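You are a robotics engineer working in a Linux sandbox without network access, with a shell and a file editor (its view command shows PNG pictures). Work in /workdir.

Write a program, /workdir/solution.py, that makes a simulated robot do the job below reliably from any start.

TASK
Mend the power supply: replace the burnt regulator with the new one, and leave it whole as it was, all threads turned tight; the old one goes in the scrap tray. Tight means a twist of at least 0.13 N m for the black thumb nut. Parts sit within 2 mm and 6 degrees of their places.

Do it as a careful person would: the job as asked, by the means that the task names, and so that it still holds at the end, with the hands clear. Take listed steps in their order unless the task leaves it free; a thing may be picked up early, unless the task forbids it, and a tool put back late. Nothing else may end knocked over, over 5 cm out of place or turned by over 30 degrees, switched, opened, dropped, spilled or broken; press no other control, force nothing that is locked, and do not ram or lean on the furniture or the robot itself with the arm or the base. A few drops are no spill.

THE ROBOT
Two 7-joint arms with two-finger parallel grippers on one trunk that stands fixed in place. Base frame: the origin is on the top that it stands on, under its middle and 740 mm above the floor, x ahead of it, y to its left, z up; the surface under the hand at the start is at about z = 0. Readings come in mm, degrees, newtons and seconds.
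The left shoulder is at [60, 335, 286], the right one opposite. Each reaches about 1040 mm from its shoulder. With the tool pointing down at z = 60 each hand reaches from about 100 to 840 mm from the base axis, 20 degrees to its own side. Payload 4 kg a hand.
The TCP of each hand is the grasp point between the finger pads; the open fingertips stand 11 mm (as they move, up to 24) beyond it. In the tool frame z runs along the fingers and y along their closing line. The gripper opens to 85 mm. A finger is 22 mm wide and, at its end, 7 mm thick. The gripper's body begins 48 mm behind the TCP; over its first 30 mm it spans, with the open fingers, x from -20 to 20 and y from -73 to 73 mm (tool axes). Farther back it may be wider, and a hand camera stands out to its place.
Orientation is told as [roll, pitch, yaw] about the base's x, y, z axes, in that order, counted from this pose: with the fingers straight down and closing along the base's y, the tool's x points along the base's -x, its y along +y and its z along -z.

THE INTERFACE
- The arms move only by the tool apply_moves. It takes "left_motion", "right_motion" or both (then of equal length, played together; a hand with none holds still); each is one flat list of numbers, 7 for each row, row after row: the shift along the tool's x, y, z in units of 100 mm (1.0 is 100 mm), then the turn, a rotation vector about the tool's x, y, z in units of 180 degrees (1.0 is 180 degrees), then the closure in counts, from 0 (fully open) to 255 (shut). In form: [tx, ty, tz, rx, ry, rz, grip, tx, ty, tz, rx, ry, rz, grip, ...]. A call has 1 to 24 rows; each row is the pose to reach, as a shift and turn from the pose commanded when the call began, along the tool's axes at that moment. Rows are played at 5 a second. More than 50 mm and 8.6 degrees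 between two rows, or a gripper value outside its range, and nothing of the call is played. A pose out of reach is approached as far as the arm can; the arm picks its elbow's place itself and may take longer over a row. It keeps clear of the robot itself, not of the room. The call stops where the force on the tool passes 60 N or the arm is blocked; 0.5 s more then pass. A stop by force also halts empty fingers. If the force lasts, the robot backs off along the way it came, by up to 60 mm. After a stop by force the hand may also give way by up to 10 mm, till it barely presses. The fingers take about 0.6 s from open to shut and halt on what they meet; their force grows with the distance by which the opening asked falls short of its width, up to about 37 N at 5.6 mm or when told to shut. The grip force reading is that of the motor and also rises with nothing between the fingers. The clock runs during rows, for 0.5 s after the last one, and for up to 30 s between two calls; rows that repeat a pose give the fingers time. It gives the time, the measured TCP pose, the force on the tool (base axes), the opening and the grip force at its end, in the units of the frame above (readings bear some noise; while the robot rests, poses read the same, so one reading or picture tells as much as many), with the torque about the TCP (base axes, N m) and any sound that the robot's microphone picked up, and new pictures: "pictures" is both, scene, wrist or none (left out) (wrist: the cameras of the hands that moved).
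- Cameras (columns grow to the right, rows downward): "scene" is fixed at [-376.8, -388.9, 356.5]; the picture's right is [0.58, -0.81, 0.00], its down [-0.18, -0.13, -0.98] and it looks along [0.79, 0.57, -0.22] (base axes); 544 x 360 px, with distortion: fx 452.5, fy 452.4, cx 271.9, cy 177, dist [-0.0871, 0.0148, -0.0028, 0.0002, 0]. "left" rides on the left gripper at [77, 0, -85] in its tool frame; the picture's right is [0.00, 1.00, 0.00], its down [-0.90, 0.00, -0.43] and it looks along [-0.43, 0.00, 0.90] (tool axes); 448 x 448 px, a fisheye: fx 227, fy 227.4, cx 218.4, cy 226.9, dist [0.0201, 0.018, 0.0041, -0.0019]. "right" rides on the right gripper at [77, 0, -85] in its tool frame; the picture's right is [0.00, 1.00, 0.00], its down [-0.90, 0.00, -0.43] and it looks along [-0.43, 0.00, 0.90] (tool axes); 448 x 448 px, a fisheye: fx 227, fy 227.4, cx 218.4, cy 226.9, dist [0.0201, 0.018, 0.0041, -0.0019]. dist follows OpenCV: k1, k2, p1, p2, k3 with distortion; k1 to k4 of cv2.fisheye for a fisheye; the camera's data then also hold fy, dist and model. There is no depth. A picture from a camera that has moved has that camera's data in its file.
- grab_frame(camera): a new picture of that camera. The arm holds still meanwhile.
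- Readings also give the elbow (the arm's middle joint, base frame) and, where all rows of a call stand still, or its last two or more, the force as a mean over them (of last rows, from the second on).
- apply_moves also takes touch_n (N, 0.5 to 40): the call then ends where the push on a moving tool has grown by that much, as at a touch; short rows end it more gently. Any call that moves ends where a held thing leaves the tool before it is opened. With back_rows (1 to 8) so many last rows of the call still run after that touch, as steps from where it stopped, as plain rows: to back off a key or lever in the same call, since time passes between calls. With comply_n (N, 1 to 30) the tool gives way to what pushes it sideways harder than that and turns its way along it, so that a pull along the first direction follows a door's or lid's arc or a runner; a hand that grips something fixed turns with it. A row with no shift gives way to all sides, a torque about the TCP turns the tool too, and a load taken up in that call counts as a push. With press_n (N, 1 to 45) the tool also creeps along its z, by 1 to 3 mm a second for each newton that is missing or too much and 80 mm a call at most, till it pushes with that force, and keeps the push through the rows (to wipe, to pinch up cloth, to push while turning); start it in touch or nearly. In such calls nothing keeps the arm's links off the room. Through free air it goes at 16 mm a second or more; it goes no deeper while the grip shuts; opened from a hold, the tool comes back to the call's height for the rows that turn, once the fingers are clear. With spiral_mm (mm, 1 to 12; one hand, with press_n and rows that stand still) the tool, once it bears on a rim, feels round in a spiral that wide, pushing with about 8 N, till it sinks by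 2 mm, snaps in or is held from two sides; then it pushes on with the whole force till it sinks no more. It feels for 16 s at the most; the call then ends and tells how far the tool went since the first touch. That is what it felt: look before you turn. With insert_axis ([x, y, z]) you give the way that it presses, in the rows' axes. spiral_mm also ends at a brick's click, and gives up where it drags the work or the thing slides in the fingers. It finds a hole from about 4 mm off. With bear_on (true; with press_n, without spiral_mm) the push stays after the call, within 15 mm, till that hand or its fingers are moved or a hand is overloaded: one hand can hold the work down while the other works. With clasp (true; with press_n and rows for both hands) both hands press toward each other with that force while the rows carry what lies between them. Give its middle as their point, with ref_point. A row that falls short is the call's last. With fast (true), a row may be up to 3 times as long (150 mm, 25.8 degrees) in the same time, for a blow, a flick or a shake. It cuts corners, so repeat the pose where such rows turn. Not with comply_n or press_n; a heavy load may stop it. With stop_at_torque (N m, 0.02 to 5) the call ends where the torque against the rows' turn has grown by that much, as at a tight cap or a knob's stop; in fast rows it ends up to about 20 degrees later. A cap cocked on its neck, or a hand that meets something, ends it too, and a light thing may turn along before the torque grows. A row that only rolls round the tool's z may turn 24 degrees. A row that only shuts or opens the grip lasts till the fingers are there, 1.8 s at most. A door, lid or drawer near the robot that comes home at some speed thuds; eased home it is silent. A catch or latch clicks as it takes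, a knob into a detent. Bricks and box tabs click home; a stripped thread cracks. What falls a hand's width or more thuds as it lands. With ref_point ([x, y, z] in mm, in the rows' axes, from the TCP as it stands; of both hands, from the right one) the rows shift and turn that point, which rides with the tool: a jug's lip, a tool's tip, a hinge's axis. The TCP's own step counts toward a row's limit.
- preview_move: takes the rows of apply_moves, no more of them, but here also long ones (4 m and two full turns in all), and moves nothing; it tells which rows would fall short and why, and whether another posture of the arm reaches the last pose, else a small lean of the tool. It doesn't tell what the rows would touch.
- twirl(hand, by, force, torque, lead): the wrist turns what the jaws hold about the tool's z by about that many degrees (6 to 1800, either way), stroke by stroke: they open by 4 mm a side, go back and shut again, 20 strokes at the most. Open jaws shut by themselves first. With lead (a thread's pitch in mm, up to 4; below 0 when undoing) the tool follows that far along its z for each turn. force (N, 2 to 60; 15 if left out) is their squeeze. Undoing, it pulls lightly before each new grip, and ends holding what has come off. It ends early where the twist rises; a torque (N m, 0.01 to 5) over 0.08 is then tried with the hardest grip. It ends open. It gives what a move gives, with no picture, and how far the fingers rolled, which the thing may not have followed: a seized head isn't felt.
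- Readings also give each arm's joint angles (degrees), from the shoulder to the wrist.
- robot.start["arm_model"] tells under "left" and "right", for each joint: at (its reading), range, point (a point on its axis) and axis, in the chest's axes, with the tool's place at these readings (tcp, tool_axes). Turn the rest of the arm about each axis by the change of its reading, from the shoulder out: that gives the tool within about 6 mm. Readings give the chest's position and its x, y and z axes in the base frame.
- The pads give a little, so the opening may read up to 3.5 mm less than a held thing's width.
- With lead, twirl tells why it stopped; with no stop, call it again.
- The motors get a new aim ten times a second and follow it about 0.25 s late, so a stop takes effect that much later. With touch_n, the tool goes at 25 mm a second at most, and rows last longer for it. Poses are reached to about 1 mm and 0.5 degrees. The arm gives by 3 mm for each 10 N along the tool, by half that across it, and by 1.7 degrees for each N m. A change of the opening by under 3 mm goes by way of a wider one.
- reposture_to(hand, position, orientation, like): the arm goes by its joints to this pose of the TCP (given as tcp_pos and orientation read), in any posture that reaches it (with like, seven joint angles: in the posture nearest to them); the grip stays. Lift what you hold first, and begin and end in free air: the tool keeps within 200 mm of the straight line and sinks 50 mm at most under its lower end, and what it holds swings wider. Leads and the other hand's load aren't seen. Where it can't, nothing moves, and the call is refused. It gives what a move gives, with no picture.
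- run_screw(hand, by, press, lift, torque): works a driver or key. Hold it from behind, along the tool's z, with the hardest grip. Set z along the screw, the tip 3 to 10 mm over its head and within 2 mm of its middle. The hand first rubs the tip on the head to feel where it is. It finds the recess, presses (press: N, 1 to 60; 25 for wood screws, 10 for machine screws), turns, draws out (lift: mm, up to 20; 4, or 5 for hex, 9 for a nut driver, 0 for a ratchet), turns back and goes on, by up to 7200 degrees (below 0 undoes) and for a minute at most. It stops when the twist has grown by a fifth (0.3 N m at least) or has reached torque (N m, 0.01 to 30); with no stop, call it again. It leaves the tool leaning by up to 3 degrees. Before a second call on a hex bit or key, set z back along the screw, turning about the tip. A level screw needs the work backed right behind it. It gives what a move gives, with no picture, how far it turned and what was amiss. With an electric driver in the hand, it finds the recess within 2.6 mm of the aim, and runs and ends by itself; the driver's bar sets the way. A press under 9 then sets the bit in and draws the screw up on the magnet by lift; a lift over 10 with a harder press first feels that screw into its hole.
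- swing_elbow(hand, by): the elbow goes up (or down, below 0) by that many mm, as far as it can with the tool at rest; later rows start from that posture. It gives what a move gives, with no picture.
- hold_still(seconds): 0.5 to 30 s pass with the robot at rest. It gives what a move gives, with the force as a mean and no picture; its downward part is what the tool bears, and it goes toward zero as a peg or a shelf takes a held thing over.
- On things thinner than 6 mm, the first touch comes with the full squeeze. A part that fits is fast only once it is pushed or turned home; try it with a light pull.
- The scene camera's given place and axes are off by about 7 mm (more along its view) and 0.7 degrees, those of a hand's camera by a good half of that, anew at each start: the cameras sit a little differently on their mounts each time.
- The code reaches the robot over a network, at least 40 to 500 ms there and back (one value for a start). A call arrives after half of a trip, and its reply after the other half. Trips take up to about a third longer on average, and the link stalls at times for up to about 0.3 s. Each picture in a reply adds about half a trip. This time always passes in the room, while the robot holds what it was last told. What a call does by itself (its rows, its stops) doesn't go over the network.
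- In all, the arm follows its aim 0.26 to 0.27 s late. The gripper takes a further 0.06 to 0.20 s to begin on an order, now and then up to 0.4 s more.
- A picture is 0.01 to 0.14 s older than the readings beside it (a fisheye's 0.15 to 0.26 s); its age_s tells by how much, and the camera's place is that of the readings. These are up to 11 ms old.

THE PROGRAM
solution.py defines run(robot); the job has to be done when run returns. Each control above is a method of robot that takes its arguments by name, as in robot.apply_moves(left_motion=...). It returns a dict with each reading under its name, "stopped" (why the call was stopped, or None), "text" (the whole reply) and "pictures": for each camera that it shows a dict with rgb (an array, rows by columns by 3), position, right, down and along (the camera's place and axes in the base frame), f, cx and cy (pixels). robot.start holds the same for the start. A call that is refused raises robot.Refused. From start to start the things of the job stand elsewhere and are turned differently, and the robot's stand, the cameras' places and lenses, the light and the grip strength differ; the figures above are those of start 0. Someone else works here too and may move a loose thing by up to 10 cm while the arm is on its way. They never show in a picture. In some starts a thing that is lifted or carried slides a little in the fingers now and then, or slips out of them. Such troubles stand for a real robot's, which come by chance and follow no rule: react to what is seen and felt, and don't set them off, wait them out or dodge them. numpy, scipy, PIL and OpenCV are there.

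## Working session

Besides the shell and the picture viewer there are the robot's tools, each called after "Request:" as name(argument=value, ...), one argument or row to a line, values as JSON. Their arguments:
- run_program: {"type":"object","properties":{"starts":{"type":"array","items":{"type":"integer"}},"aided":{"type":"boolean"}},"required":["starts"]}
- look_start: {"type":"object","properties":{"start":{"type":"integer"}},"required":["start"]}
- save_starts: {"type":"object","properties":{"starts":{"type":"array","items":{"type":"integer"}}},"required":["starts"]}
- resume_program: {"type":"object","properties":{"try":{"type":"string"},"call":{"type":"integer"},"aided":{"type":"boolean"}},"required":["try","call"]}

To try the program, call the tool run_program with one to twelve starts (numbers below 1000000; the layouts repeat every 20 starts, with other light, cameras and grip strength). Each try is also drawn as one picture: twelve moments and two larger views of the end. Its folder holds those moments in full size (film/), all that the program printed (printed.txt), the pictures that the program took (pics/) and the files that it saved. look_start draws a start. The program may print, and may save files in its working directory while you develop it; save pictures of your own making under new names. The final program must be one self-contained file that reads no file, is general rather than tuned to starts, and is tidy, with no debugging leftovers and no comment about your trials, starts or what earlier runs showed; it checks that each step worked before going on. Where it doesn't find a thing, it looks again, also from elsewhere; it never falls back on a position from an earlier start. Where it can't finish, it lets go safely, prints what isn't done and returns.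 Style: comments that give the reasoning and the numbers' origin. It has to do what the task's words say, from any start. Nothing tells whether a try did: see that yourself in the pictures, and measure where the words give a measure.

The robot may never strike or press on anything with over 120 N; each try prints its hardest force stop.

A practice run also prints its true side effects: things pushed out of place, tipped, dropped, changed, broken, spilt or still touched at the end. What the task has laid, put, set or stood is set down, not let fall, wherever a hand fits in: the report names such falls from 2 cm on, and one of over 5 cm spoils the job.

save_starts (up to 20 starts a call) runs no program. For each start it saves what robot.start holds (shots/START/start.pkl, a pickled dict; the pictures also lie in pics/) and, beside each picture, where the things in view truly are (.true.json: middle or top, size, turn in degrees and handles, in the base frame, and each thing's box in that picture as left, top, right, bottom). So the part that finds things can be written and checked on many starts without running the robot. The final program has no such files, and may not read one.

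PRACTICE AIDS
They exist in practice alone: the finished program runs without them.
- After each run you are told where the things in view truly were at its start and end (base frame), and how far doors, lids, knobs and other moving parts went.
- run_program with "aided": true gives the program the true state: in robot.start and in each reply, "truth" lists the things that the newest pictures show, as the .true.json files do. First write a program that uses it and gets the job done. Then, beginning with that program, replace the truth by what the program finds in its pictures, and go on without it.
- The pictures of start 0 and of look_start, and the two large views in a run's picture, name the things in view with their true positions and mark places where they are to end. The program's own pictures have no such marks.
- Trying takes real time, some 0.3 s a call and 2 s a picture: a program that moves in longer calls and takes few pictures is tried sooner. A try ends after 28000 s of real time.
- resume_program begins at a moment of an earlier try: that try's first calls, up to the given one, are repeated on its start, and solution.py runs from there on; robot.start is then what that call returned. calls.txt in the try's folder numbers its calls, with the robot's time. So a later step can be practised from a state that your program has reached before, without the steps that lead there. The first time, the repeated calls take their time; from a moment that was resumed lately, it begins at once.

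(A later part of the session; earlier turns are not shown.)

```bash
cat /tmp/bash_jobs.1000/0f2558a85843/stdout | tail -40; cat /tmp/bash_jobs.1000/0f2558a85843/rc; echo ---; cat /tmp/r1.txt
```

```text
1801 ../solution.py
4 cover 36.0 164 52s 0.86 n401 e1 t163 askew
14 cover 36.0 180 54s 0.83 n357 e2 t179 askew
20 cover 58.0 138 46s 0.61 n393 e2 t140 askew
7 heat sink 70.0 21 54s 0.95 n446 e1 t21 askew
11 heat sink 46.0 54 52s 0.59 n414 e1 t53 askew
30 heat sink 88.0 0 50s 0.79 n420 e1 t1 askew
23 heat sink 14.0 169 54s 0.97 n262 e3 t166 askew
25 burnt regulator 60.0 0 58s 0.96 n235 e2 t1 askew
12 burnt regulator 7.0 0 55s 0.97 n233 e3 t2 standing
---
0 second nut 109.0 0 49s 0.52 n128 e1 t5 askew
1 first nut 11.0 90 46s 0.80 n131 e5 t85 askew
2 second nut 109.0 0 50s 0.81 n140 e264 t170 askew
17 first nut 6.0 180 49s 0.70 n80 e146 t117 askew
18 second nut 109.0 0 46s 0.88 n138 e1 t9 askew
19 first nut 114.0 90 50s 0.77 n100 e3 t107 askew
26 first nut 112.0 38 48s 0.76 n141 e1 t31 askew
27 second nut 109.0 0 48s 0.66 n133 e1 t5 askew
31 first nut 6.0 0 45s 0.76 n127 e0 t15 standing
32 second nut 109.0 0 52s 0.77 n132 e1 t6 askewcat: /tmp/bash_jobs.1000/0f2558a85843/rc: No such file or directory
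```

```bash
cd /workdir/dev; wc -l p*.py z_debug.py; cat p0_head.py p1_vision.py
```

```text
   19 p0_head.py
  360 p1_vision.py
  460 p2_things.py
  236 p3_arm.py
  608 p4_job.py
  117 z_debug.py
 1800 total
"""Mend the power supply: swap its burnt regulator for the new one and close it again.

The leaflet builds the supply in the order regulator, heat sink, fan, cover, two thumb nuts. The
parts come off in the reverse order, wait on free spots of the bench, and go back the way round
they were. All seeing is done with the hand cameras: a thing is first picked out by its tint, then
a model of its edges is fitted to the picture. A held part is measured in the same picture as the
case, so neither a camera error nor a slide in the fingers spoils the aim. Every step is checked,
and is repeated from a fresh look if something has moved, slipped or is in the way.

Units are mm, degrees, N and N m.
"""

from collections import namedtuple
from itertools import product

import cv2
import numpy as np
from scipy import ndimage
from scipy.spatial.transform import Rotation
# --------------------------------------------------------------------------
# Poses: 4x4 matrices, mm and degrees
# --------------------------------------------------------------------------

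TOOL_DOWN = np.diag([-1.0, 1.0, -1.0])  # tool axes at roll = pitch = yaw = 0


def pose(xyz=(0, 0, 0), yaw=0.0):
    """An upright frame at xyz, turned by yaw about the vertical."""
    c, s = np.cos(np.radians(yaw)), np.sin(np.radians(yaw))
    return np.array([[c, -s, 0, xyz[0]], [s, c, 0, xyz[1]], [0, 0, 1, xyz[2]], [0, 0, 0, 1.0]])


def twist(v):
    """The pose for a shift v[:3] and a rotation vector v[3:]."""
    T = np.eye(4)
    T[:3, :3] = cv2.Rodrigues(np.radians(np.asarray(v[3:], float)))[0]
    T[:3, 3] = v[:3]
    return T


def untwist(T):
    return np.r_[T[:3, 3], Rotation.from_matrix(T[:3, :3]).as_rotvec(degrees=True)]


def inv(T):
    out = np.eye(4)
    out[:3, :3] = T[:3, :3].T
    out[:3, 3] = -T[:3, :3].T @ T[:3, 3]
    return out


def apply(T, points):
    return np.asarray(points, float) @ T[:3, :3].T + T[:3, 3]


def pitched(angle):
    return twist((0, 0, 0, 0, angle, 0))


def raised(T, dz):
    return pose((0, 0, dz)) @ T


def yaw_of(T):
    """Heading of a part or of the tool, taken from its y axis (both have it level)."""
    return float(np.degrees(np.arctan2(-T[0, 1], T[1, 1])))


def tilt_of(T):
    return float(np.degrees(np.arccos(np.clip(T[2, 2], -1, 1))))


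def wrap(angle):
    return (angle + 180.0) % 360.0 - 180.0


def upright(T, z=0.0):
    """A thing at T, stood level at height z."""
    return pose((T[0, 3], T[1, 3], z), yaw_of(T))


def apart(A, B):
    """The level distance between two poses."""
    return float(np.linalg.norm(A[:2, 3] - B[:2, 3]))


def tool_pose(xyz, yaw):
    """The tool pointing straight down."""
    T = pose(xyz, yaw)
    T[:3, :3] = T[:3, :3] @ TOOL_DOWN
    return T


def tip_reach(gap):
    """How far the fingertips stand beyond the TCP (measured by touching the table)."""
    return float(np.interp(gap, [0, 11, 25, 38.5, 52, 65, 85], [23.9, 24.3, 23.9, 22.7, 20.5, 17.7, 10.9]))


# --------------------------------------------------------------------------
# Shapes: what a camera can see of a thing
# --------------------------------------------------------------------------

UP, DOWN, OUT = (0.0, 0.0, 1.0), (0.0, 0.0, -1.0), None  # OUT stands for a side face's own normal
TOP, SIDE, BOTTOM = (UP, OUT), (OUT, OUT), (OUT, DOWN)  # the faces that meet at a level edge


class Shape:
    """Points along a thing's edges, and solid blocks that hide what lies behind them.

    Each point has the edge's direction, the normals of the faces to its left and right, and a
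    shade: +1 if the left is the brighter side, -1 if the darker, 0 if that depends on the
    background. An edge shows if either face looks at the camera. A rounded or all-black one shows
    only as a skyline, when just one does; its shade is then that of the thing itself.
    """

    def __init__(self):
        self.table = np.zeros((0, 14))
        self.blocks = np.zeros((0, 2, 3))

    def _add(self, points, along, faces, shade, skyline):
        columns = [np.broadcast_to(column, points.shape) for column in (points, along, *faces)]
        self.table = np.vstack([self.table, np.hstack(columns + [np.tile((shade, skyline), (len(points), 1))])])

    def line(self, a, b, faces=(UP, UP), shade=0, skyline=False, margin=2.0, step=3.0):
        a, b = np.array(a, float), np.array(b, float)
        length = np.linalg.norm(b - a)
        at = np.linspace(margin, length - margin, max(2, round((length - 2 * margin) / step) + 1))
        self._add(a + np.outer(at, b - a) / length, (b - a) / length, faces, shade, skyline)

    def rectangle(self, half_x, half_y, z, faces, **more):
        """Four level edges of a box, counter-clockwise."""
        corners = [(half_x, -half_y, z), (half_x, half_y, z), (-half_x, half_y, z), (-half_x, -half_y, z)]
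        for i, out in enumerate([(1, 0, 0), (0, 1, 0), (-1, 0, 0), (0, -1, 0)]):
            self.line(corners[i], corners[(i + 1) % 4], [face or out for face in faces], **more)

    def uprights(self, half_x, half_y, z0, z1, **more):
        """The four upright edges of a box, as skylines."""
        for x in (-1, 1):
            for y in (-1, 1):
                corner = (x * half_x, y * half_y)
                self.line((*corner, z0), (*corner, z1), [(x, 0, 0), (0, y, 0)], skyline=True, **more)

    def circle(self, x, y, z, radius, faces=(UP, UP), shade=0, skyline=False):
        """A level circle, counter-clockwise."""
        at = np.linspace(0, 2 * np.pi, max(8, round(np.pi * radius)), endpoint=False)
        out = np.stack([np.cos(at), np.sin(at), 0 * at], 1)
        self._add((x, y, z) + radius * out, np.cross(UP, out), [face or out for face in faces], shade, skyline)

    def flank(self, radius, z0, z1):
        """The two straight skylines of a cylinder, from whichever side it is seen."""
        outs = [pose(yaw=yaw)[:3, 0] for yaw in range(0, 361, 15)]
        for a, b in zip(outs, outs[1:]):
            self.line(radius * b + (0, 0, z0), radius * b + (0, 0, z1), (a, b), skyline=True)

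    def block(self, half_x, half_y, z0, z1, x=0.0, y=0.0):
        self.blocks = np.vstack([self.blocks, [[[x - half_x, y - half_y, z0], [x + half_x, y + half_y, z1]]]])

    def holds(self, points):
        """Whether any of the points is in a block, or within a millimetre of one."""
        return any(np.all((points > low - 1) & (points < high + 1), -1).any() for low, high in self.blocks)

    def join(self, other, offset):
        self.table = np.vstack([self.table, other.table + np.r_[offset, np.zeros(11)]])
        self.blocks = np.vstack([self.blocks, other.blocks + offset])


def facing(table, eye):
    """Which of a shape's edge points are turned to an eye (or to each of several), and their shades."""
    to_eye = eye[..., None, :] - table[:, :3]
    to_eye /= np.linalg.norm(to_eye, axis=-1, keepdims=True)
    along, left, right = (np.einsum("...ij,ij->...i", to_eye, table[:, i:i + 3]) for i in (3, 6, 9))
    left, right, skyline = left > 0.12, right > 0.12, table[:, 13] > 0  # under 7 degrees, a face is too thin
    shown = np.where(skyline, left ^ right, left | right) & (np.abs(along) < 0.88)  # seen end on, an edge is a dot
    return shown, np.where(skyline & right, -1, 1) * table[:, 12]


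def hand_shape(gap):
    """The gripper as blocks in the tool frame: pads, the links behind them, and the body."""
    shape, tip = Shape(), tip_reach(gap)
    for side in (-1, 1):
        shape.block(12.5, 8, tip - 45, tip + 1, y=side * (gap / 2 + 7))
        shape.block(14, 25, tip - 70, tip - 40, y=side * (gap / 2 + 24))
        shape.block(21, 25, -100, tip - 50, y=side * (gap / 2 + 22))
    shape.block(22, 50, -100, tip - 60 - 0.3 * (85 - gap))
    return shape


# --------------------------------------------------------------------------
# Pictures and fitting shapes to them
# --------------------------------------------------------------------------

class View:
    """One picture of a hand's fisheye camera.

    mount is the camera's calibrated correction of its given place, shared by all its pictures.
    hiders maps the hand and the things on the table to (shape, pose): they can hide an edge.
    mat is the colour of the bench mat to this camera, against which all tints are judged.
    """

    def __init__(self, picture, mount, hiders, mat=None):
        self.rgb = picture["rgb"].astype(np.float32)
        self.given = np.eye(4)
        axes = np.array([picture["right"], picture["down"], picture["along"]], float).T
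        self.given[:3, :3] = Rotation.from_matrix(axes).as_matrix()
        self.given[:3, 3] = picture["position"]
        self.focal = np.array([picture["f"], picture["fy"]], float)
        self.centre = np.array([picture["cx"], picture["cy"]], float)
        self.dist = np.array(picture["dist"], float)
        self.mount, self.hiders = mount, hiders
        self.mat = self._commonest_green() if mat is None else mat

    def _commonest_green(self):
        rgb = self.rgb.reshape(-1, 3)
        return np.median(rgb[(rgb[:, 1] > 1.15 * rgb[:, 0]) & (rgb[:, 1] > rgb[:, 2]) & (rgb[:, 1] > 50)], axis=0)

    def camera(self):
        return self.given @ twist(self.mount)

    def pixels(self, points):
        """Pixels of points in the camera's frame (OpenCV's fisheye model)."""
        r = np.hypot(points[..., 0], points[..., 1]) + 1e-9
        angle = np.minimum(np.arctan2(r, points[..., 2]), 1.5)
        k, a2 = self.dist, angle * angle
        bent = angle * (1 + a2 * (k[0] + a2 * (k[1] + a2 * (k[2] + a2 * k[3]))))
        return points[..., :2] * (bent / r)[..., None] * self.focal + self.centre

    def project(self, points):
        return self.pixels(apply(inv(self.camera()), points))

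    def sees(self, points, but=None, also=()):
        """Which base-frame points lie in the lens's round image and behind no hider (but one)."""
        px = self.project(points)
        seen = np.all((px > 6) & (px < np.array(self.rgb.shape[1::-1]) - 7), -1)
        seen &= np.linalg.norm(px - self.centre, axis=-1) < 1.08 * self.focal[0]
        eye = self.camera()[:3, 3]
        for shape, T in [hider for key, hider in self.hiders.items() if key is not but] + list(also):
            start = apply(inv(T), eye)
            ray = (apply(inv(T), points[seen]) - start + 1e-9).T
            hidden = np.zeros(ray.shape[1], bool)
            for low, high in shape.blocks:
                a, b = (low - start)[:, None] / ray, (high - start)[:, None] / ray
                enter, leave = np.minimum(a, b).max(0), np.maximum(a, b).min(0)
                hidden |= (enter < leave) & (leave > 0) & (enter < 0.99)
            seen[seen] = ~hidden
        return seen

    def colours(self, px):
        flat = np.float32(px).reshape(-1, 1, 2)
        rgb = [cv2.remap(self.rgb, some, None, cv2.INTER_CUBIC, borderMode=cv2.BORDER_REPLICATE)
               for some in np.array_split(flat, len(flat) // 30000 + 1)]  # remap's own limit
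        return np.concatenate(rgb).reshape(px.shape[:-1] + (3,))

    def has_tint(self, points, tint):
        """Which points show a tint. Log ratios to the mat cancel the camera's gain and cast.

        Grey things have about 0.4 more red against green than the mat, and the tray has 2 more.
        Shadow dims the mat by up to 0.9. The blue cover counts as dark, like its slots and handle.
        """
        ratio = np.log((np.maximum(self.colours(self.project(points)), 0) + 6) / (self.mat + 6))
        light = ratio[..., 1]
        red, blue = ratio[..., 0] - light, ratio[..., 2] - light
        mat = (np.hypot(red, blue) < 0.19) & (light > -1.0)
        return {
            "mat": mat,
            "solid": ~mat,
            "green": red < 0.15,
            "red": red > 0.95,
            "pale": (red > 0.19) & (red < 0.8) & (light > -0.55),
            "dark": ~mat & (red < 0.95) & ((light < -0.55) | (blue > red + 0.15)),
        }[tint]

    def edge_distances(self):
        """For each of eight directions, how far each pixel is from a colour step that way (of a tenth or more)."""
        smooth = cv2.GaussianBlur(np.log(self.rgb + 25), None, 0.7)
        dx, dy = (np.int16(500 * cv2.Sobel(smooth, -1, *order)) for order in ((1, 0), (0, 1)))
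        edge = cv2.Canny(dx, dy, 100, 200, L2gradient=True) > 0
        doubled = np.angle(((dx + 1j * dy) ** 2).sum(2), deg=True)  # so that opposite steps count as alike
        return np.stack([ndimage.distance_transform_edt(~edge | (np.abs(wrap(doubled - way)) > 45))
                         for way in range(0, 360, 45)])

    def visible_edges(self, thing, T):
        shown, shade = facing(thing.shape.table, apply(inv(T), self.camera()[:3, 3]))
        table = np.c_[thing.shape.table[:, :6], shade][shown]
        return table[self.sees(apply(T, table[:, :3]), but=thing, also=[(thing.shape, T)])]


class Edges:
    """For each visible edge point of a thing, the picture's colour steps within reach px of it."""

    KEEP = 4  # candidates for each point

    def __init__(self, view, thing, T, reach):
        table = view.visible_edges(thing, T)
        self.view, self.points = view, table[:, :3]
        self.px = view.project(apply(T, self.points))
        along = view.project(apply(T, self.points + 0.2 * table[:, 3:6])) - self.px
        along /= np.linalg.norm(along, axis=1, keepdims=True) + 1e-9
        self.normal = np.stack([along[:, 1], -along[:, 0]], 1)  # to the edge's left
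        # The shapes are true to about 0.6 mm, which close by is more than the picture's 0.9 px.
        distance = np.linalg.norm(T[:3, 3] + (0, 0, thing.size[2] / 2) - view.camera()[:3, 3])
        self.slack = max(0.9, 0.6 * view.focal[0] / distance)
        self.offset = self.strength = np.zeros((0, self.KEEP))
        if not len(table):
            return
        at = np.arange(-reach - 1.5, reach + 1.6, 0.5)
        across = self.px[:, None] + at[None, :, None] * self.normal[:, None]
        profile = sum(view.colours(across + k * along[:, None]) for k in (-1, 0, 1)) / 3
        step = profile[:, 2:] - profile[:, :-2]
        size = np.linalg.norm(step, axis=2)
        size[step.sum(2) * table[:, 6:] < 0] = 0
        left, mid, right = size[:, :-2], size[:, 1:-1], size[:, 2:]
        # Steps are weighed against the brightness around them, so that shadow does not hide them.
        contrast = mid / (profile[:, 2:-2].mean(2) + 25)
        contrast[(mid < left) | (mid <= right) | (contrast < 0.05)] = 0
        exact = at[2:-2] + 0.25 * (left - right) / np.minimum(left - 2 * mid + right, -1e-6)
        best = np.argsort(-contrast, axis=1)[:, :self.KEEP]
        self.offset = np.take_along_axis(exact, best, 1)
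        self.strength = np.minimum(np.take_along_axis(contrast, best, 1) / 0.25, 1)

    def place(self, T, camera):
        """Where the points fall along their normals if the thing is at T."""
        return ((self.view.pixels(apply(inv(camera) @ T, self.points)) - self.px) * self.normal).sum(1)

    def match(self, placed, scale):
        """Each point's miss against its likeliest candidate, and a robust weight for it."""
        miss = self.offset - placed[:, None]
        weight = self.strength / (1 + (miss / scale) ** 2) ** 2
        best = weight.argmax(1)[:, None]
        return np.take_along_axis(miss, best, 1)[:, 0], np.take_along_axis(weight, best, 1)[:, 0]


# A fitted pose, the share of the visible edge points that lie on a clear colour step, and their number.
Fit = namedtuple("Fit", "pose score count")

FLAT = (30, 30, 0, 0, 0, 30)  # a thing that stands on a known level: x, y and yaw are free
ROUGH = (30, 30, 6, 1, 1, 30)  # the same, to a camera whose place is not calibrated yet
SLID = (0, 0, 6, 0, 0, 0)
FREE = (3, 3, 3, 10, 10, 10)
MOUNT_SPREAD = (4, 4, 4, 0.5, 0.5, 0.5)  # a little over the stated error of a hand camera's place


def fit(views, thing, T, spread=FLAT, reaches=(5, 2.5), calibrate=False):
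    """Move a thing's shape from the pose T until its edges lie on the pictures' colour steps.

    spread tells how far the thing may plausibly be from T, along and about its own axes (0 holds
    that axis). With calibrate, the camera's mount is fitted too, and changed in place.
    """
    mount = views[0].mount
    spread = np.r_[spread, MOUNT_SPREAD if calibrate else np.zeros(6)]
    free = np.flatnonzero(spread)
    x = np.r_[np.zeros(6), mount]

    def placed(x):
        at, on_hand = T @ twist(x[:6]), twist(x[6:])
        return [e.place(at, e.view.given @ on_hand) for e in edges]

    for reach in reaches:
        edges = [Edges(view, thing, T @ twist(x[:6]), reach) for view in views]
        now = placed(x)
        nudged = [np.concatenate(placed(x + 0.01 * np.eye(12)[i])) for i in free]
        slopes = (np.stack(nudged, 1) - np.concatenate(now)[:, None]) / 0.01
        for scale in np.geomspace(0.8 * reach, 0.2 * reach + 0.2, 6):
            miss, weight = map(np.concatenate, zip(*[e.match(p, scale) for e, p in zip(edges, now)]))
            normal = slopes.T @ (slopes * weight[:, None]) + np.diag(spread[free] ** -2.0)
            x[free] += np.linalg.solve(normal, slopes.T @ (weight * miss) - x[free] / spread[free] ** 2)
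            now = placed(x)
        mount[:] = x[6:]
    on_edge = np.concatenate([e.match(p, e.slack)[1] > 0.3 for e, p in zip(edges, now)])
    return Fit(T @ twist(x[:6]), float(on_edge.sum() / max(len(on_edge), 30)), len(on_edge))


def best_fit(view, thing, T, spread, drops=(0,)):
    """Fit from several starts, because rows of fins and slots also match when shifted.
    Of fits that are about as good, the one nearest to T wins."""
    shifts = [(0, 0)] + [(-4, 0), (4, 0)] * (spread[0] > 1) + [(0, -4), (0, 4)] * (spread[1] > 1)
    starts = [T @ pose((*shift, -drop)) for drop in drops for shift in shifts]
    best = max((fit([view], thing, start, spread) for start in starts),
               key=lambda found: found.score - 0.01 * np.linalg.norm(untwist(inv(T) @ found.pose)))
    return fit([view], thing, best.pose, spread, reaches=(2.5,))
```

```bash
cd /workdir/dev; cat p2_things.py
```

```text
# --------------------------------------------------------------------------
# The things of the job. Sizes were measured by fitting edges to close pictures from several
# sides. A thing's origin is under its middle; all parts sit in the case with its x along theirs.
# --------------------------------------------------------------------------


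RING = np.array([pose(yaw=yaw)[:2, 0] for yaw in range(0, 360, 10)])


class Thing:
    """size: half length, half width, height. patch: a prism of one tint by which it is picked out,
    as (tint, half length, half width, lower z, upper z). It looks alike when turned by symmetry."""

    symmetry = 180
    sure = 0.62  # true fits score 0.7 and more, chance ones seldom over 0.55
    lost = False  # it has fallen or lies askew; pose is where it was last known to be

    def __init__(self):
        self.pose = None
        self.shape = Shape()
        self.outline(self.shape)

    def recognise(self, view, T):
        """The pose of a fitted look-alike if it is this thing, turned as near as may be to its last."""
        turn = 0 if self.pose is None else wrap(yaw_of(self.pose) - yaw_of(T))
        return T @ pose(yaw=self.symmetry * round(turn / self.symmetry))


PLAY = 14  # the fingers open this much wider than a part

# Two faces that the fingers can close on: the turn of their line from the part's y, their distance,
# their half length and z range, and whether the part can stand on edge with that line level.
Hold = namedtuple("Hold", "yaw width half low high stands", defaults=[True])

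# The tool's pose in a part's frame and the width between the fingers. A plain grip suits the case.
# rest is how the part can be set down with it: upright, on edge, or still upside down.
Grip = namedtuple("Grip", "pose width plain rest", defaults=[True, np.eye(4)])

# The hand can lean so far with its camera down and up before it touches the bench: a quarter turn.
LEANS = (-30, 60)


def hand_points(grip):
    """The hand's underside (tool frame), with the fingers anywhere between open and on the part."""
    near, far, tip = grip.width / 2 + 1.5, min(grip.width + PLAY, 85) / 2 + 8, tip_reach(grip.width)
    slabs = [(-11, 11, near, far, tip), (-11, 11, near, far, tip - 15), (-14, 14, far, far + 22, -15),
             (-20, 20, 0, 73, -48), (60, 100, 0, 25, -70)]  # fingers, their links, the body, the camera
    if not grip.plain:
        slabs += [(-48, 48, 0, 48, z) for z in range(-110, -340, -45)]  # the wrist
    return np.array([(x, side * y, z) for x0, x1, y0, y1, z in slabs
                     for x in np.linspace(x0, x1, 5) for y in np.linspace(y0, y1, 3) for side in (-1, 1)])


class Part(Thing):
    """seat: its place in the case. lead: how far above the seat it meets its guides. tips: the
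    height of the fingertips in a plain grip. badge: the radius and tint of a ring that only its top shows."""

    play_in_hand = (6, 0.5, 6, 0, 0, 0.3)  # the pads hold its y, and one picture tells a small tilt poorly
    seated = False
    stand_off = 0  # held, it hides what lies below it from the camera unless the hand stands so far back
    tint, badge = "solid", None

    def body(self):
        """Points all through the box that it fills."""
        return np.mgrid[-1:1:9j, -1:1:5j, 0:1:3j].reshape(3, -1).T * self.size

    def turns(self):
        return range(0, 360, 180 if self.symmetry >= 90 else 45)

    def plain_grips(self):
        """Only the first hold, from straight above, leaves the hand room in the case."""
        yaw, width = self.holds[0][:2]
        return [Grip(tool_pose((0, 0, self.tips + tip_reach(width)), yaw + turn), width) for turn in self.turns()]

    def other_grips(self, quarters):
        """Grips that get it away from a neighbour or right it. It can be set down with them so many
        quarter turns from upright. For each side that the hand can come from, the firmest are first."""
        for hold, turn, lean in product(self.holds, self.turns(), (0, 30, *LEANS)):
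            middle = pose((0, 0, (hold.low + hold.high) / 2), hold.yaw + turn)
            rest = middle @ pitched(-90 * quarters) @ inv(middle)
            rest = raised(rest, -apply(rest, self.body())[:, 2].min())
            way = pitched(90 * quarters + lean)
            # A big face is taken 12 mm within the side or corner that is nearest to the hand.
            aim = np.clip(2 * way[:3, 2], -1, 1) * np.maximum([hold.half - 12, 0, (hold.high - hold.low) / 2 - 12], 0)
            tools = [middle @ pose(aim) @ way @ tool_pose((aside, 0, tip_reach(hold.width) - depth), 0)
                     for depth in (8, 5, 2, -1, -4) for aside in (0, -7, 7)]
            if hold.stands or quarters % 2 == 0:
                grips = [Grip(tool, hold.width, False, rest) for tool in tools]
                yield (grip for grip in grips if not self.shape.holds(apply(grip.pose, hand_points(grip))))

    def right_way(self, views, T):
        """T, or T turned over if the badge says so: the outline alone fits either way up."""
        if not self.badge:
            return T
        radius, tint = self.badge
        votes = 0
        for view in views:
            eye = apply(inv(T), view.camera()[:3, 3])
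            up = eye[2] / np.linalg.norm(eye)
            ring = apply(T, np.c_[radius * RING, np.full(len(RING), self.size[2] * (up > 0))])
            votes += up * (view.sees(ring) * (view.has_tint(ring, tint) - 0.5)).sum()
        return T if votes >= 0 else T @ pose((0, 0, self.size[2])) @ pitched(180)


class Nut(Part):
    size, patch, symmetry = (11.5, 11.5, 12), ("solid", 10, 10, 4, 11), 1
    lead, tips, holds, tint = 7, 2.5, [Hold(0, 22, 0, 5, 12)], "dark"
    play_in_hand = SLID  # it is too small for its size to tell its distance
    risen, tries = 0.0, 0  # how far it is up its stud, and how often it has been set on it

    def __init__(self, name, x):
        super().__init__()
        self.name, self.seat = name, (x, 0, 103)

    def outline(self, shape):
        shape.circle(0, 0, 11.3, 11, TOP, shade=-1, skyline=True)
        shape.circle(0, 0, 5.2, 11, BOTTOM, shade=-1, skyline=True)
        shape.flank(11, 5.2, 12)
        shape.circle(0, 0, 12, 2.2, shade=-1)
        shape.circle(0, 0, 0, 5, (DOWN, DOWN))  # the collar that it stands on
        shape.block(7.5, 7.5, 1, 11)


class Cover(Part):
    name, size, patch = "cover", (66, 38, 72), ("dark", 66, 38, 3, 54)
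    seat, lead, tips, tint = (0, 0, 48), 12, 57.5, "dark"
    holds = [Hold(90, 12, 22, 57, 72), Hold(0, 76, 66, 0, 55)]  # its handle, its long walls
    play_in_hand = (0.5, 6, 6, 5, 0, 0.3)  # it can swing, which moves its foot far
    stand_off = 70

    def outline(self, shape):
        shape.rectangle(65.9, 37.9, 55, TOP, step=4)
        shape.rectangle(65.9, 37.9, 0, BOTTOM, step=4)
        shape.uprights(65.9, 37.9, 0, 55, step=6)
        shape.rectangle(6.1, 23.7, 69, TOP, shade=-1, skyline=True, margin=4)  # the handle
        for side in (-1, 1):
            for x in side * np.array([12, 18, 24, 30]):  # the air slots
                shape.line((x + 1.46, -20, 55), (x + 1.46, 20, 55), shade=-1, step=9)
                shape.line((x - 1.46, 20, 55), (x - 1.46, -20, 55), shade=-1, step=9)
        shape.block(65, 37, 0.5, 54.5)
        shape.block(5, 22, 55, 70)


class Fan(Part):
    name, size, patch, symmetry = "fan", (25, 25, 15), ("solid", 25, 25, 1, 14), 90
    seat, lead, tips, badge = (0, 0, 83), 7, 3, (6.5, "green")
    holds = [Hold(0, 50, 25, 0, 15), Hold(90, 50, 25, 0, 15)]

    def outline(self, shape):
        shape.rectangle(24.9, 24.9, 15, TOP, margin=5)
        shape.rectangle(24.9, 24.9, 0, BOTTOM, margin=5)
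        shape.uprights(24.2, 24.2, 0, 15)
        for z, face, shade in ((15, UP, 1), (0, DOWN, -1)):
            shape.circle(0, 0, z, 9.6, (face, face), shade)  # the hub
            for x, y in ((-20, -20), (-20, 20), (20, -20), (20, 20)):
                shape.circle(x, y, z, 1.8, (face, face), -shade)
        shape.block(24, 24, 0.5, 14.5)


class Sink(Part):
    name, size, patch = "heat sink", (39, 25, 28), ("solid", 39, 25, 0, 5)
    seat, lead, tips = (0, 0, 62), 13, 3
    holds = [Hold(0, 50, 25, 0, 20, stands=False), Hold(90, 50, 25, 8, 20), Hold(90, 78, 25, 0, 5)]

    def outline(self, shape):
        for side in (-1, 1):
            shape.line((39 * side, -25, 5.3), (39 * side, 25, 5.3), (UP, (side, 0, 0)), margin=4, step=2)
            shape.circle(32 * side, 0, 5.3, 2.7, SIDE, shade=-1)
            shape.circle(32 * side, 0, 0, 2.7, (DOWN, DOWN), shade=1)
            shape.line((-22, 25 * side, 20), (22, 25 * side, 20), (UP, (0, side, 0)), skyline=True, step=4)
            for end in (-1, 1):
                shape.line((27 * end, 25 * side, 5.3), (36 * end, 25 * side, 5.3), (UP, (0, side, 0)), margin=0)
        shape.rectangle(39, 25, 0, BOTTOM, skyline=True, step=4)
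        shape.uprights(25, 25, 6, 20)
        for x in range(-24, 25, 4):  # the fins' tops
            shape.line((x + 1, -12, 20.3), (x + 1, 12, 20.3), shade=1, margin=0, step=24)
            shape.line((x - 1, 12, 20.3), (x - 1, -12, 20.3), shade=1, margin=0, step=24)
        shape.block(38.5, 24.5, 0.5, 4.5)
        shape.block(24.5, 24.5, 4, 20)


class Regulator(Part):
    size, patch = (20, 18, 14), ("pale", 20, 18, 14, 14)
    seat, lead, tips, badge = (0, 0, 48), 6, 6.8, (15, "pale")  # the tips clear the socket's 5.6 mm rim
    holds = [Hold(0, 36, 20, 0, 14), Hold(90, 40, 18, 0, 14)]

    def __init__(self, burnt):
        super().__init__()
        self.name, self.burnt = "burnt regulator" if burnt else "new regulator", burnt

    def outline(self, shape):
        shape.rectangle(19.9, 17.9, 13.7, TOP, skyline=True, margin=3, step=2)
        shape.rectangle(19.9, 17.9, 12, SIDE, shade=1, margin=3, step=2)  # where the lid meets the black body
        shape.rectangle(20, 17.5, 0, BOTTOM, margin=4, step=4)
        shape.uprights(19.6, 17.4, 0, 12)
        shape.block(19.5, 17, 0.5, 13.5)

    def recognise(self, view, T):
        """The burnt one has a brown stain. The new one's bold line of print lies on its +y side."""
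        x, y = np.meshgrid(np.arange(-13.0, 14), np.arange(-13.0, 14))
        rgb = view.colours(view.project(apply(T, np.dstack([x, y, 0 * x + 14])))) + 6
        brown = np.log(rgb[..., 0] / rgb[..., 2])
        if (np.percentile(brown, 90) - np.percentile(brown, 10) > 0.3) != self.burnt:
            return None
        if self.burnt:
            return super().recognise(view, T)
        grey = rgb.mean(2)
        ink = 1 - grey / ndimage.grey_closing(grey, size=(11, 11))
        return T if ink[np.abs(y - 5) < 4].mean() > ink[np.abs(y + 5) < 4].mean() else T @ pose(yaw=180)


class Tray(Thing):
    name, size, patch = "scrap tray", (60, 50, 26), ("red", 59, 49, 3, 25)
    floor = 4
    sure = 0.4  # its rim is faint, but its tint is unmistakable

    def outline(self, shape):
        shape.rectangle(59.6, 49.2, 25, TOP, margin=12, step=4)
        shape.block(58, 48, 0, self.floor - 0.5)
        for side in (-1, 1):
            shape.block(1, 48, 0, 23, x=57 * side)
            shape.block(58, 1, 0, 23, y=47 * side)


class Case(Thing):
    """The case with the parts that are seated in it; their poses follow its own."""

    name, size = "power supply", (86, 68, 120)

    def __init__(self, parts):
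        self.parts, self.pose = parts, None
        self.rebuild()

    def rebuild(self):
        self.shape = shape = Shape()
        shape.block(84, 54, 0, 46.5)
        shape.block(35, 6, 15, 32, x=37, y=-62)  # the knob and the terminals
        shape.block(22, 20, 46, 52)  # the socket
        shape.rectangle(85.9, 55.9, 45.3, TOP, skyline=True, margin=10, step=5)
        for side in (-1, 1):
            rail = (62.6 * side, -33 * side, 61), (62.6 * side, 33 * side, 61)
            shape.line(*rail, (UP, (side, 0, 0)), shade=-1, skyline=True)
            shape.line((56 * side, 33.8 * side, 48.7), (-56 * side, 33.8 * side, 48.7), shade=-1, step=4)  # the board
            shape.circle(52 * side, 0, 110, 1.7, TOP, shade=1, skyline=True)  # a stud's tip
            shape.block(1.5, 1.5, 48, 108, x=52 * side)
            shape.block(1.5, 1.5, 48, 73, x=32 * side)  # a post for the heat sink
            shape.block(1.2, 35, 46, 59, x=61.3 * side)
            for y in (-22, 22):  # the capacitors' bright tops
                shape.circle(49.5 * side, y, 67.2, 5, shade=1)
                shape.block(4.5, 4.5, 48, 66, x=49.5 * side, y=y)
        inside = [part for part in self.parts if part.seated]
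        for part in inside:
            shape.join(part.shape, part.seat)
        closed = any(isinstance(part, Cover) for part in inside)
        self.patch = ("dark", 66, 38, 51, 102) if closed else ("solid", 86, 56, 3, 45)

    def seat_of(self, part):
        return self.pose @ pose(part.seat)

    def find_front(self, views):
        """Turn the pose so that the knob and the two terminals stick out at -y, as they do."""
        def controls_seen(T):
            hits = 0
            for x, tint in ((14, "dark"), (48, "red"), (66, "dark")):
                points = apply(T, [(x + dx, y, 24) for dx in (-2, 0, 2) for y in (-60, -62, -64)])
                hits += sum((view.has_tint(points, tint) & view.sees(points, self, [(self.shape, T)])).sum() for view in views)
            return hits

        self.pose = max((self.pose, self.pose @ pose(yaw=180)), key=controls_seen)


# --------------------------------------------------------------------------
# The bench: finding things on it, and room for the hand and for parts
# --------------------------------------------------------------------------

CELL = 3.0
CORNER = np.array([-120.0, -640.0])  # the mapped part of the bench spans what the arms can work on
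CELLS = np.stack(np.meshgrid(np.arange(CORNER[0], 640, CELL), np.arange(CORNER[1], 640, CELL), indexing="ij"), -1)


def cells_at(z):
    return np.dstack([CELLS, np.full(CELLS.shape[:2], float(z))])


def cell_of(points):
    """The index of the cell under each point."""
    return tuple(np.clip(np.round((points[..., i] - CORNER[i]) / CELL).astype(int), 0, CELLS.shape[i] - 1) for i in (0, 1))


def heights(things):
    """How high the things stand over each cell. Their blocks are a little smaller than they are."""
    height = np.zeros(CELLS.shape[:2])
    for thing in things:
        local = apply(inv(thing.pose), cells_at(0))[..., :2]
        for low, high in thing.shape.blocks:
            inside = np.all((local > low[:2] - 2) & (local < high[:2] + 2), -1)
            height = np.maximum(height, inside * (thing.pose[2, 3] + high[2] + 0.5))
    return height


def search(view, thing, count=4):
    """The likeliest upright poses of a thing: where a patch of its size and tint has a border of another.

    A prism's footprint is what shows its tint both at its lower and at its upper level.
    """
    tint, half_x, half_y, *levels = thing.patch
    shown = np.minimum(*[view.sees(points, but=thing) * (2.0 * view.has_tint(points, tint) - 1)
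                         for points in map(cells_at, levels)])
    span = int((np.hypot(half_x, half_y) + 9) / CELL)
    x, y = CELL * np.mgrid[-span:span + 1, -span:span + 1]
    yaws = np.arange(0, thing.symmetry, 7.5)
    scores = []
    for yaw in np.radians(yaws):
        out = np.maximum(np.abs(x * np.cos(yaw) + y * np.sin(yaw)) - half_x, np.abs(y * np.cos(yaw) - x * np.sin(yaw)) - half_y)
        inside, border = out < -1, (out > 2) & (out < 9)
        scores.append(cv2.filter2D(shown, -1, (inside / inside.sum() - border / border.sum()) / 2))
    score, best_yaw = np.max(scores, 0), yaws[np.argmax(scores, 0)]
    poses = []
    while len(poses) < count and score.max() > 0.5:
        cell = np.unravel_index(score.argmax(), score.shape)
        poses.append(pose((*CELLS[cell], 0), best_yaw[cell]))
        score[np.linalg.norm(CELLS - CELLS[cell], axis=-1) < half_x + half_y] = 0
    return poses


def on_mat(view, thing, T):
    """Whether a fair share of the thing's surroundings is mat, unlike those of the leaflet's drawings."""
    ring = apply(upright(T), np.c_[(np.hypot(*thing.size[:2]) + 10) * RING, np.zeros(len(RING))])
    return view.has_tint(ring, "mat").mean() > 0.25


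class Bench:
    """Where the mat was bare when last seen. What is neither bare nor a known thing counts as tall."""

    def __init__(self):
        self.bare = np.zeros(CELLS.shape[:2], bool)

    def update(self, view):
        points, eye = cells_at(0), view.camera()[:3, 3]
        steep = np.linalg.norm(CELLS - eye[:2], axis=-1) < 1.5 * eye[2]  # flatter rays land too vaguely
        seen = view.sees(points) & steep
        self.bare[seen] = view.has_tint(points, "mat")[seen]

    def footprints(self, things):
        """The height of each thing's box, and what else is not bare, beyond their blur and shadows."""
        height, unknown = np.zeros(self.bare.shape), ~self.bare
        for thing in things:
            out = (np.abs(apply(inv(upright(thing.pose)), cells_at(0))[..., :2]) - thing.size[:2]).max(-1)
            height = np.maximum(height, thing.size[2] * (out < 0))
            unknown &= out > 15 + 0.3 * thing.size[2]
        return height, ndimage.binary_opening(unknown, iterations=2, border_value=1)

    def room(self, things):
        """A function that tells how far points are, on the level, from anything that reaches up to them."""
        height, unknown = self.footprints(things)
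        levels = np.array([0, 32, 80, 125])  # above the bench, the low parts, the cover and the case
        distance = np.stack([CELL * ndimage.distance_transform_edt(~unknown & (height <= level)) for level in levels])
        return lambda points: distance[(np.maximum(np.searchsorted(levels, points[..., 2]) - 1, 0), *cell_of(points))]


class Hunt:
    """The search for a fallen part, which may lie any way up, on the mat or on another thing.

    Many poses are drawn where the pictures show the part's tint. Each is laid on what is under it and
    climbs toward the pictures' edges, first blurred and then sharp, while the worse ones are dropped.
    The poses are kept as rotations and middles.
    """

    # For each stage: the blur in mm, the poses kept, their steps, and how much they have to differ.
    STAGES = [(5, 3000, 15, 0.5), (3.5, 1000, 25, 0.7), (2.2, 300, 40, 1), (1.2, 100, 40, 1.5)]

    def __init__(self, views, part, things, bench):
        self.views, self.part, self.random = views, part, np.random.default_rng(0)
        self.middle, self.radius = np.array([0, 0, part.size[2] / 2]), np.hypot(*part.size[:2])
        self.table = np.float32(self.random.permutation(part.shape.table)[:120] - np.r_[self.middle, np.zeros(11)])
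        height = heights(things)
        # The part's edges cannot be in a thing, and something within 12 mm of them has to bear it.
        self.floor, self.support = ndimage.minimum_filter(height, 2), ndimage.maximum_filter(height, 9)
        self.cells = CELLS[ndimage.binary_dilation(~bench.footprints(things)[1], iterations=8)]

    def settle(self, turns, middles):
        points = self.table[:, :3] @ np.float32(turns).transpose(0, 2, 1)
        under = cell_of(points + np.float32(middles[:, None]))
        low, high = ((height[under] - points[..., 2]).max(1) for height in (self.floor, self.support))
        return np.c_[middles[:, :2], np.clip(middles[:, 2], low - 1, high + 1)]

    def draw(self, count):
        """Most of the poses are near where the part fell, and with one of its six sides down."""
        places = np.c_[np.repeat(self.cells, 8, 0), np.zeros(8 * len(self.cells))]
        places[:, 2] = self.random.uniform(self.floor[cell_of(places)], self.support[cell_of(places)] + self.radius)
        seen = np.array([view.sees(places) for view in self.views])
        shown = (seen & [view.has_tint(places, self.part.tint) for view in self.views]).sum(0)
        likely = (shown >= np.maximum(0.7 * seen.sum(0), 2)) + 1e-9
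        likely /= 50 ** 2 + ((places[:, :2] - self.part.pose[:2, 3]) ** 2).sum(1)
        middles = self.random.choice(places, count, p=likely / likely.sum()) + self.random.uniform(-1.5, 1.5, (count, 3))
        middles[::2, 2] = 0  # these settle as low as they can
        sides = np.array([(0, 0, 0)] * 4 + [(180, 0, 0)] * 2 + [(90, 0, 0), (-90, 0, 0), (0, 90, 0), (0, -90, 0)])
        turns = Rotation.identity(count)
        for turn in (self.random.choice(sides, count), self.random.uniform(0, 360, (count, 1)) * UP,
                     self.random.normal(size=(count, 3)) * self.random.choice([2, 10, 30], (count, 1))):
            turns = Rotation.from_rotvec(turn, degrees=True) * turns
        return turns.as_matrix(), middles

    def merit(self, turns, middles, gains):
        total = np.zeros(len(middles))
        for view, gain in zip(self.views, gains):
            to_camera = inv(view.camera())
            R, origin = np.float32(to_camera[:3, :3] @ turns), np.float32(apply(to_camera, middles))
            shown, _ = facing(self.table, -np.einsum("nji,nj->ni", R, origin))
            which, point = np.nonzero(shown)
            at, along = ((R @ self.table[:, i:i + 3].T)[which, :, point] for i in (0, 3))
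            px, ahead = view.pixels(at + origin[which]), view.pixels(at + origin[which] + along)
            way = np.round(np.arctan2(*((ahead - px) * (1, -1)).T) * 8 / np.pi).astype(int) % 8
            column, row = np.clip(np.round(px).astype(int), 0, np.array(gain.shape[:0:-1]) - 1).T
            merit = np.bincount(which, gain[way, row, column], len(middles)) - 8 * ~view.has_tint(middles, self.part.tint)
            total += merit * view.sees(middles + self.middle)
        return total

    def candidates(self, count=24):
        def rated(turns, middles):
            batches = [slice(first, first + 1000) for first in range(0, len(turns), 1000)]
            middles = np.vstack([self.settle(turns[some], middles[some]) for some in batches])
            return turns, middles, np.concatenate([self.merit(turns[some], middles[some], gains) for some in batches])

        def best(keep, grain):
            order = np.argsort(-merits)
            kinds = np.round(np.c_[8 * middles / self.radius, 4 * turns[:, :, 2]][order] / grain)
            kept = order[np.sort(np.unique(kinds, axis=0, return_index=True)[1])[:keep]]
            return turns[kept], middles[kept], merits[kept]

        distances = [view.edge_distances() for view in self.views]
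        turns, middles = self.draw(100000)
        for blur, keep, steps, grain in self.STAGES:
            blur, gains = max(blur * min(self.radius / 35, 1), 1.2), []
            for view, distance in zip(self.views, distances):
                width = blur * view.focal[0] / (view.camera()[2, 3] - 30)
                near = np.exp(-0.5 * (distance / width) ** 2)
                # An edge counts for less in clutter, and a point with none counts against the pose.
                gains.append(near - 0.8 * ndimage.gaussian_filter(near, (0, 8 + 2 * width, 8 + 2 * width)) - 0.15)
            turns, middles, merits = rated(turns, middles)
            turns, middles, merits = best(keep, grain)
            for _ in range(steps):
                step = blur * self.random.normal(size=(len(turns), 6)) * self.random.uniform(0.2, 1, (len(turns), 1))
                tried = rated(Rotation.from_rotvec(step[:, 3:] / self.radius).as_matrix() @ turns, middles + step[:, :3])
                better = tried[2] > merits
                turns[better], middles[better], merits[better] = (values[better] for values in tried)
        for turn, middle, _ in zip(*best(count, 3)):
            yield np.vstack([np.c_[turn, middle - turn @ self.middle], (0, 0, 0, 1)])

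    def result(self):
        """The best of the candidates after a fine fit, if it still lies on something, or else None."""
        def lies(found):
            middle = apply(found.pose, [self.middle])
            return abs(self.settle(found.pose[None, :3, :3], middle) - middle).max() < 2

        starts = (self.part.right_way(self.views, T) for T in self.candidates())
        fits = filter(lies, (fit(self.views, self.part, T, FREE, reaches=(3, 2.5)) for T in starts))
        return max(fits, key=lambda found: (found.score - 0.45) * found.count, default=None)  # 0.45 is chance
```

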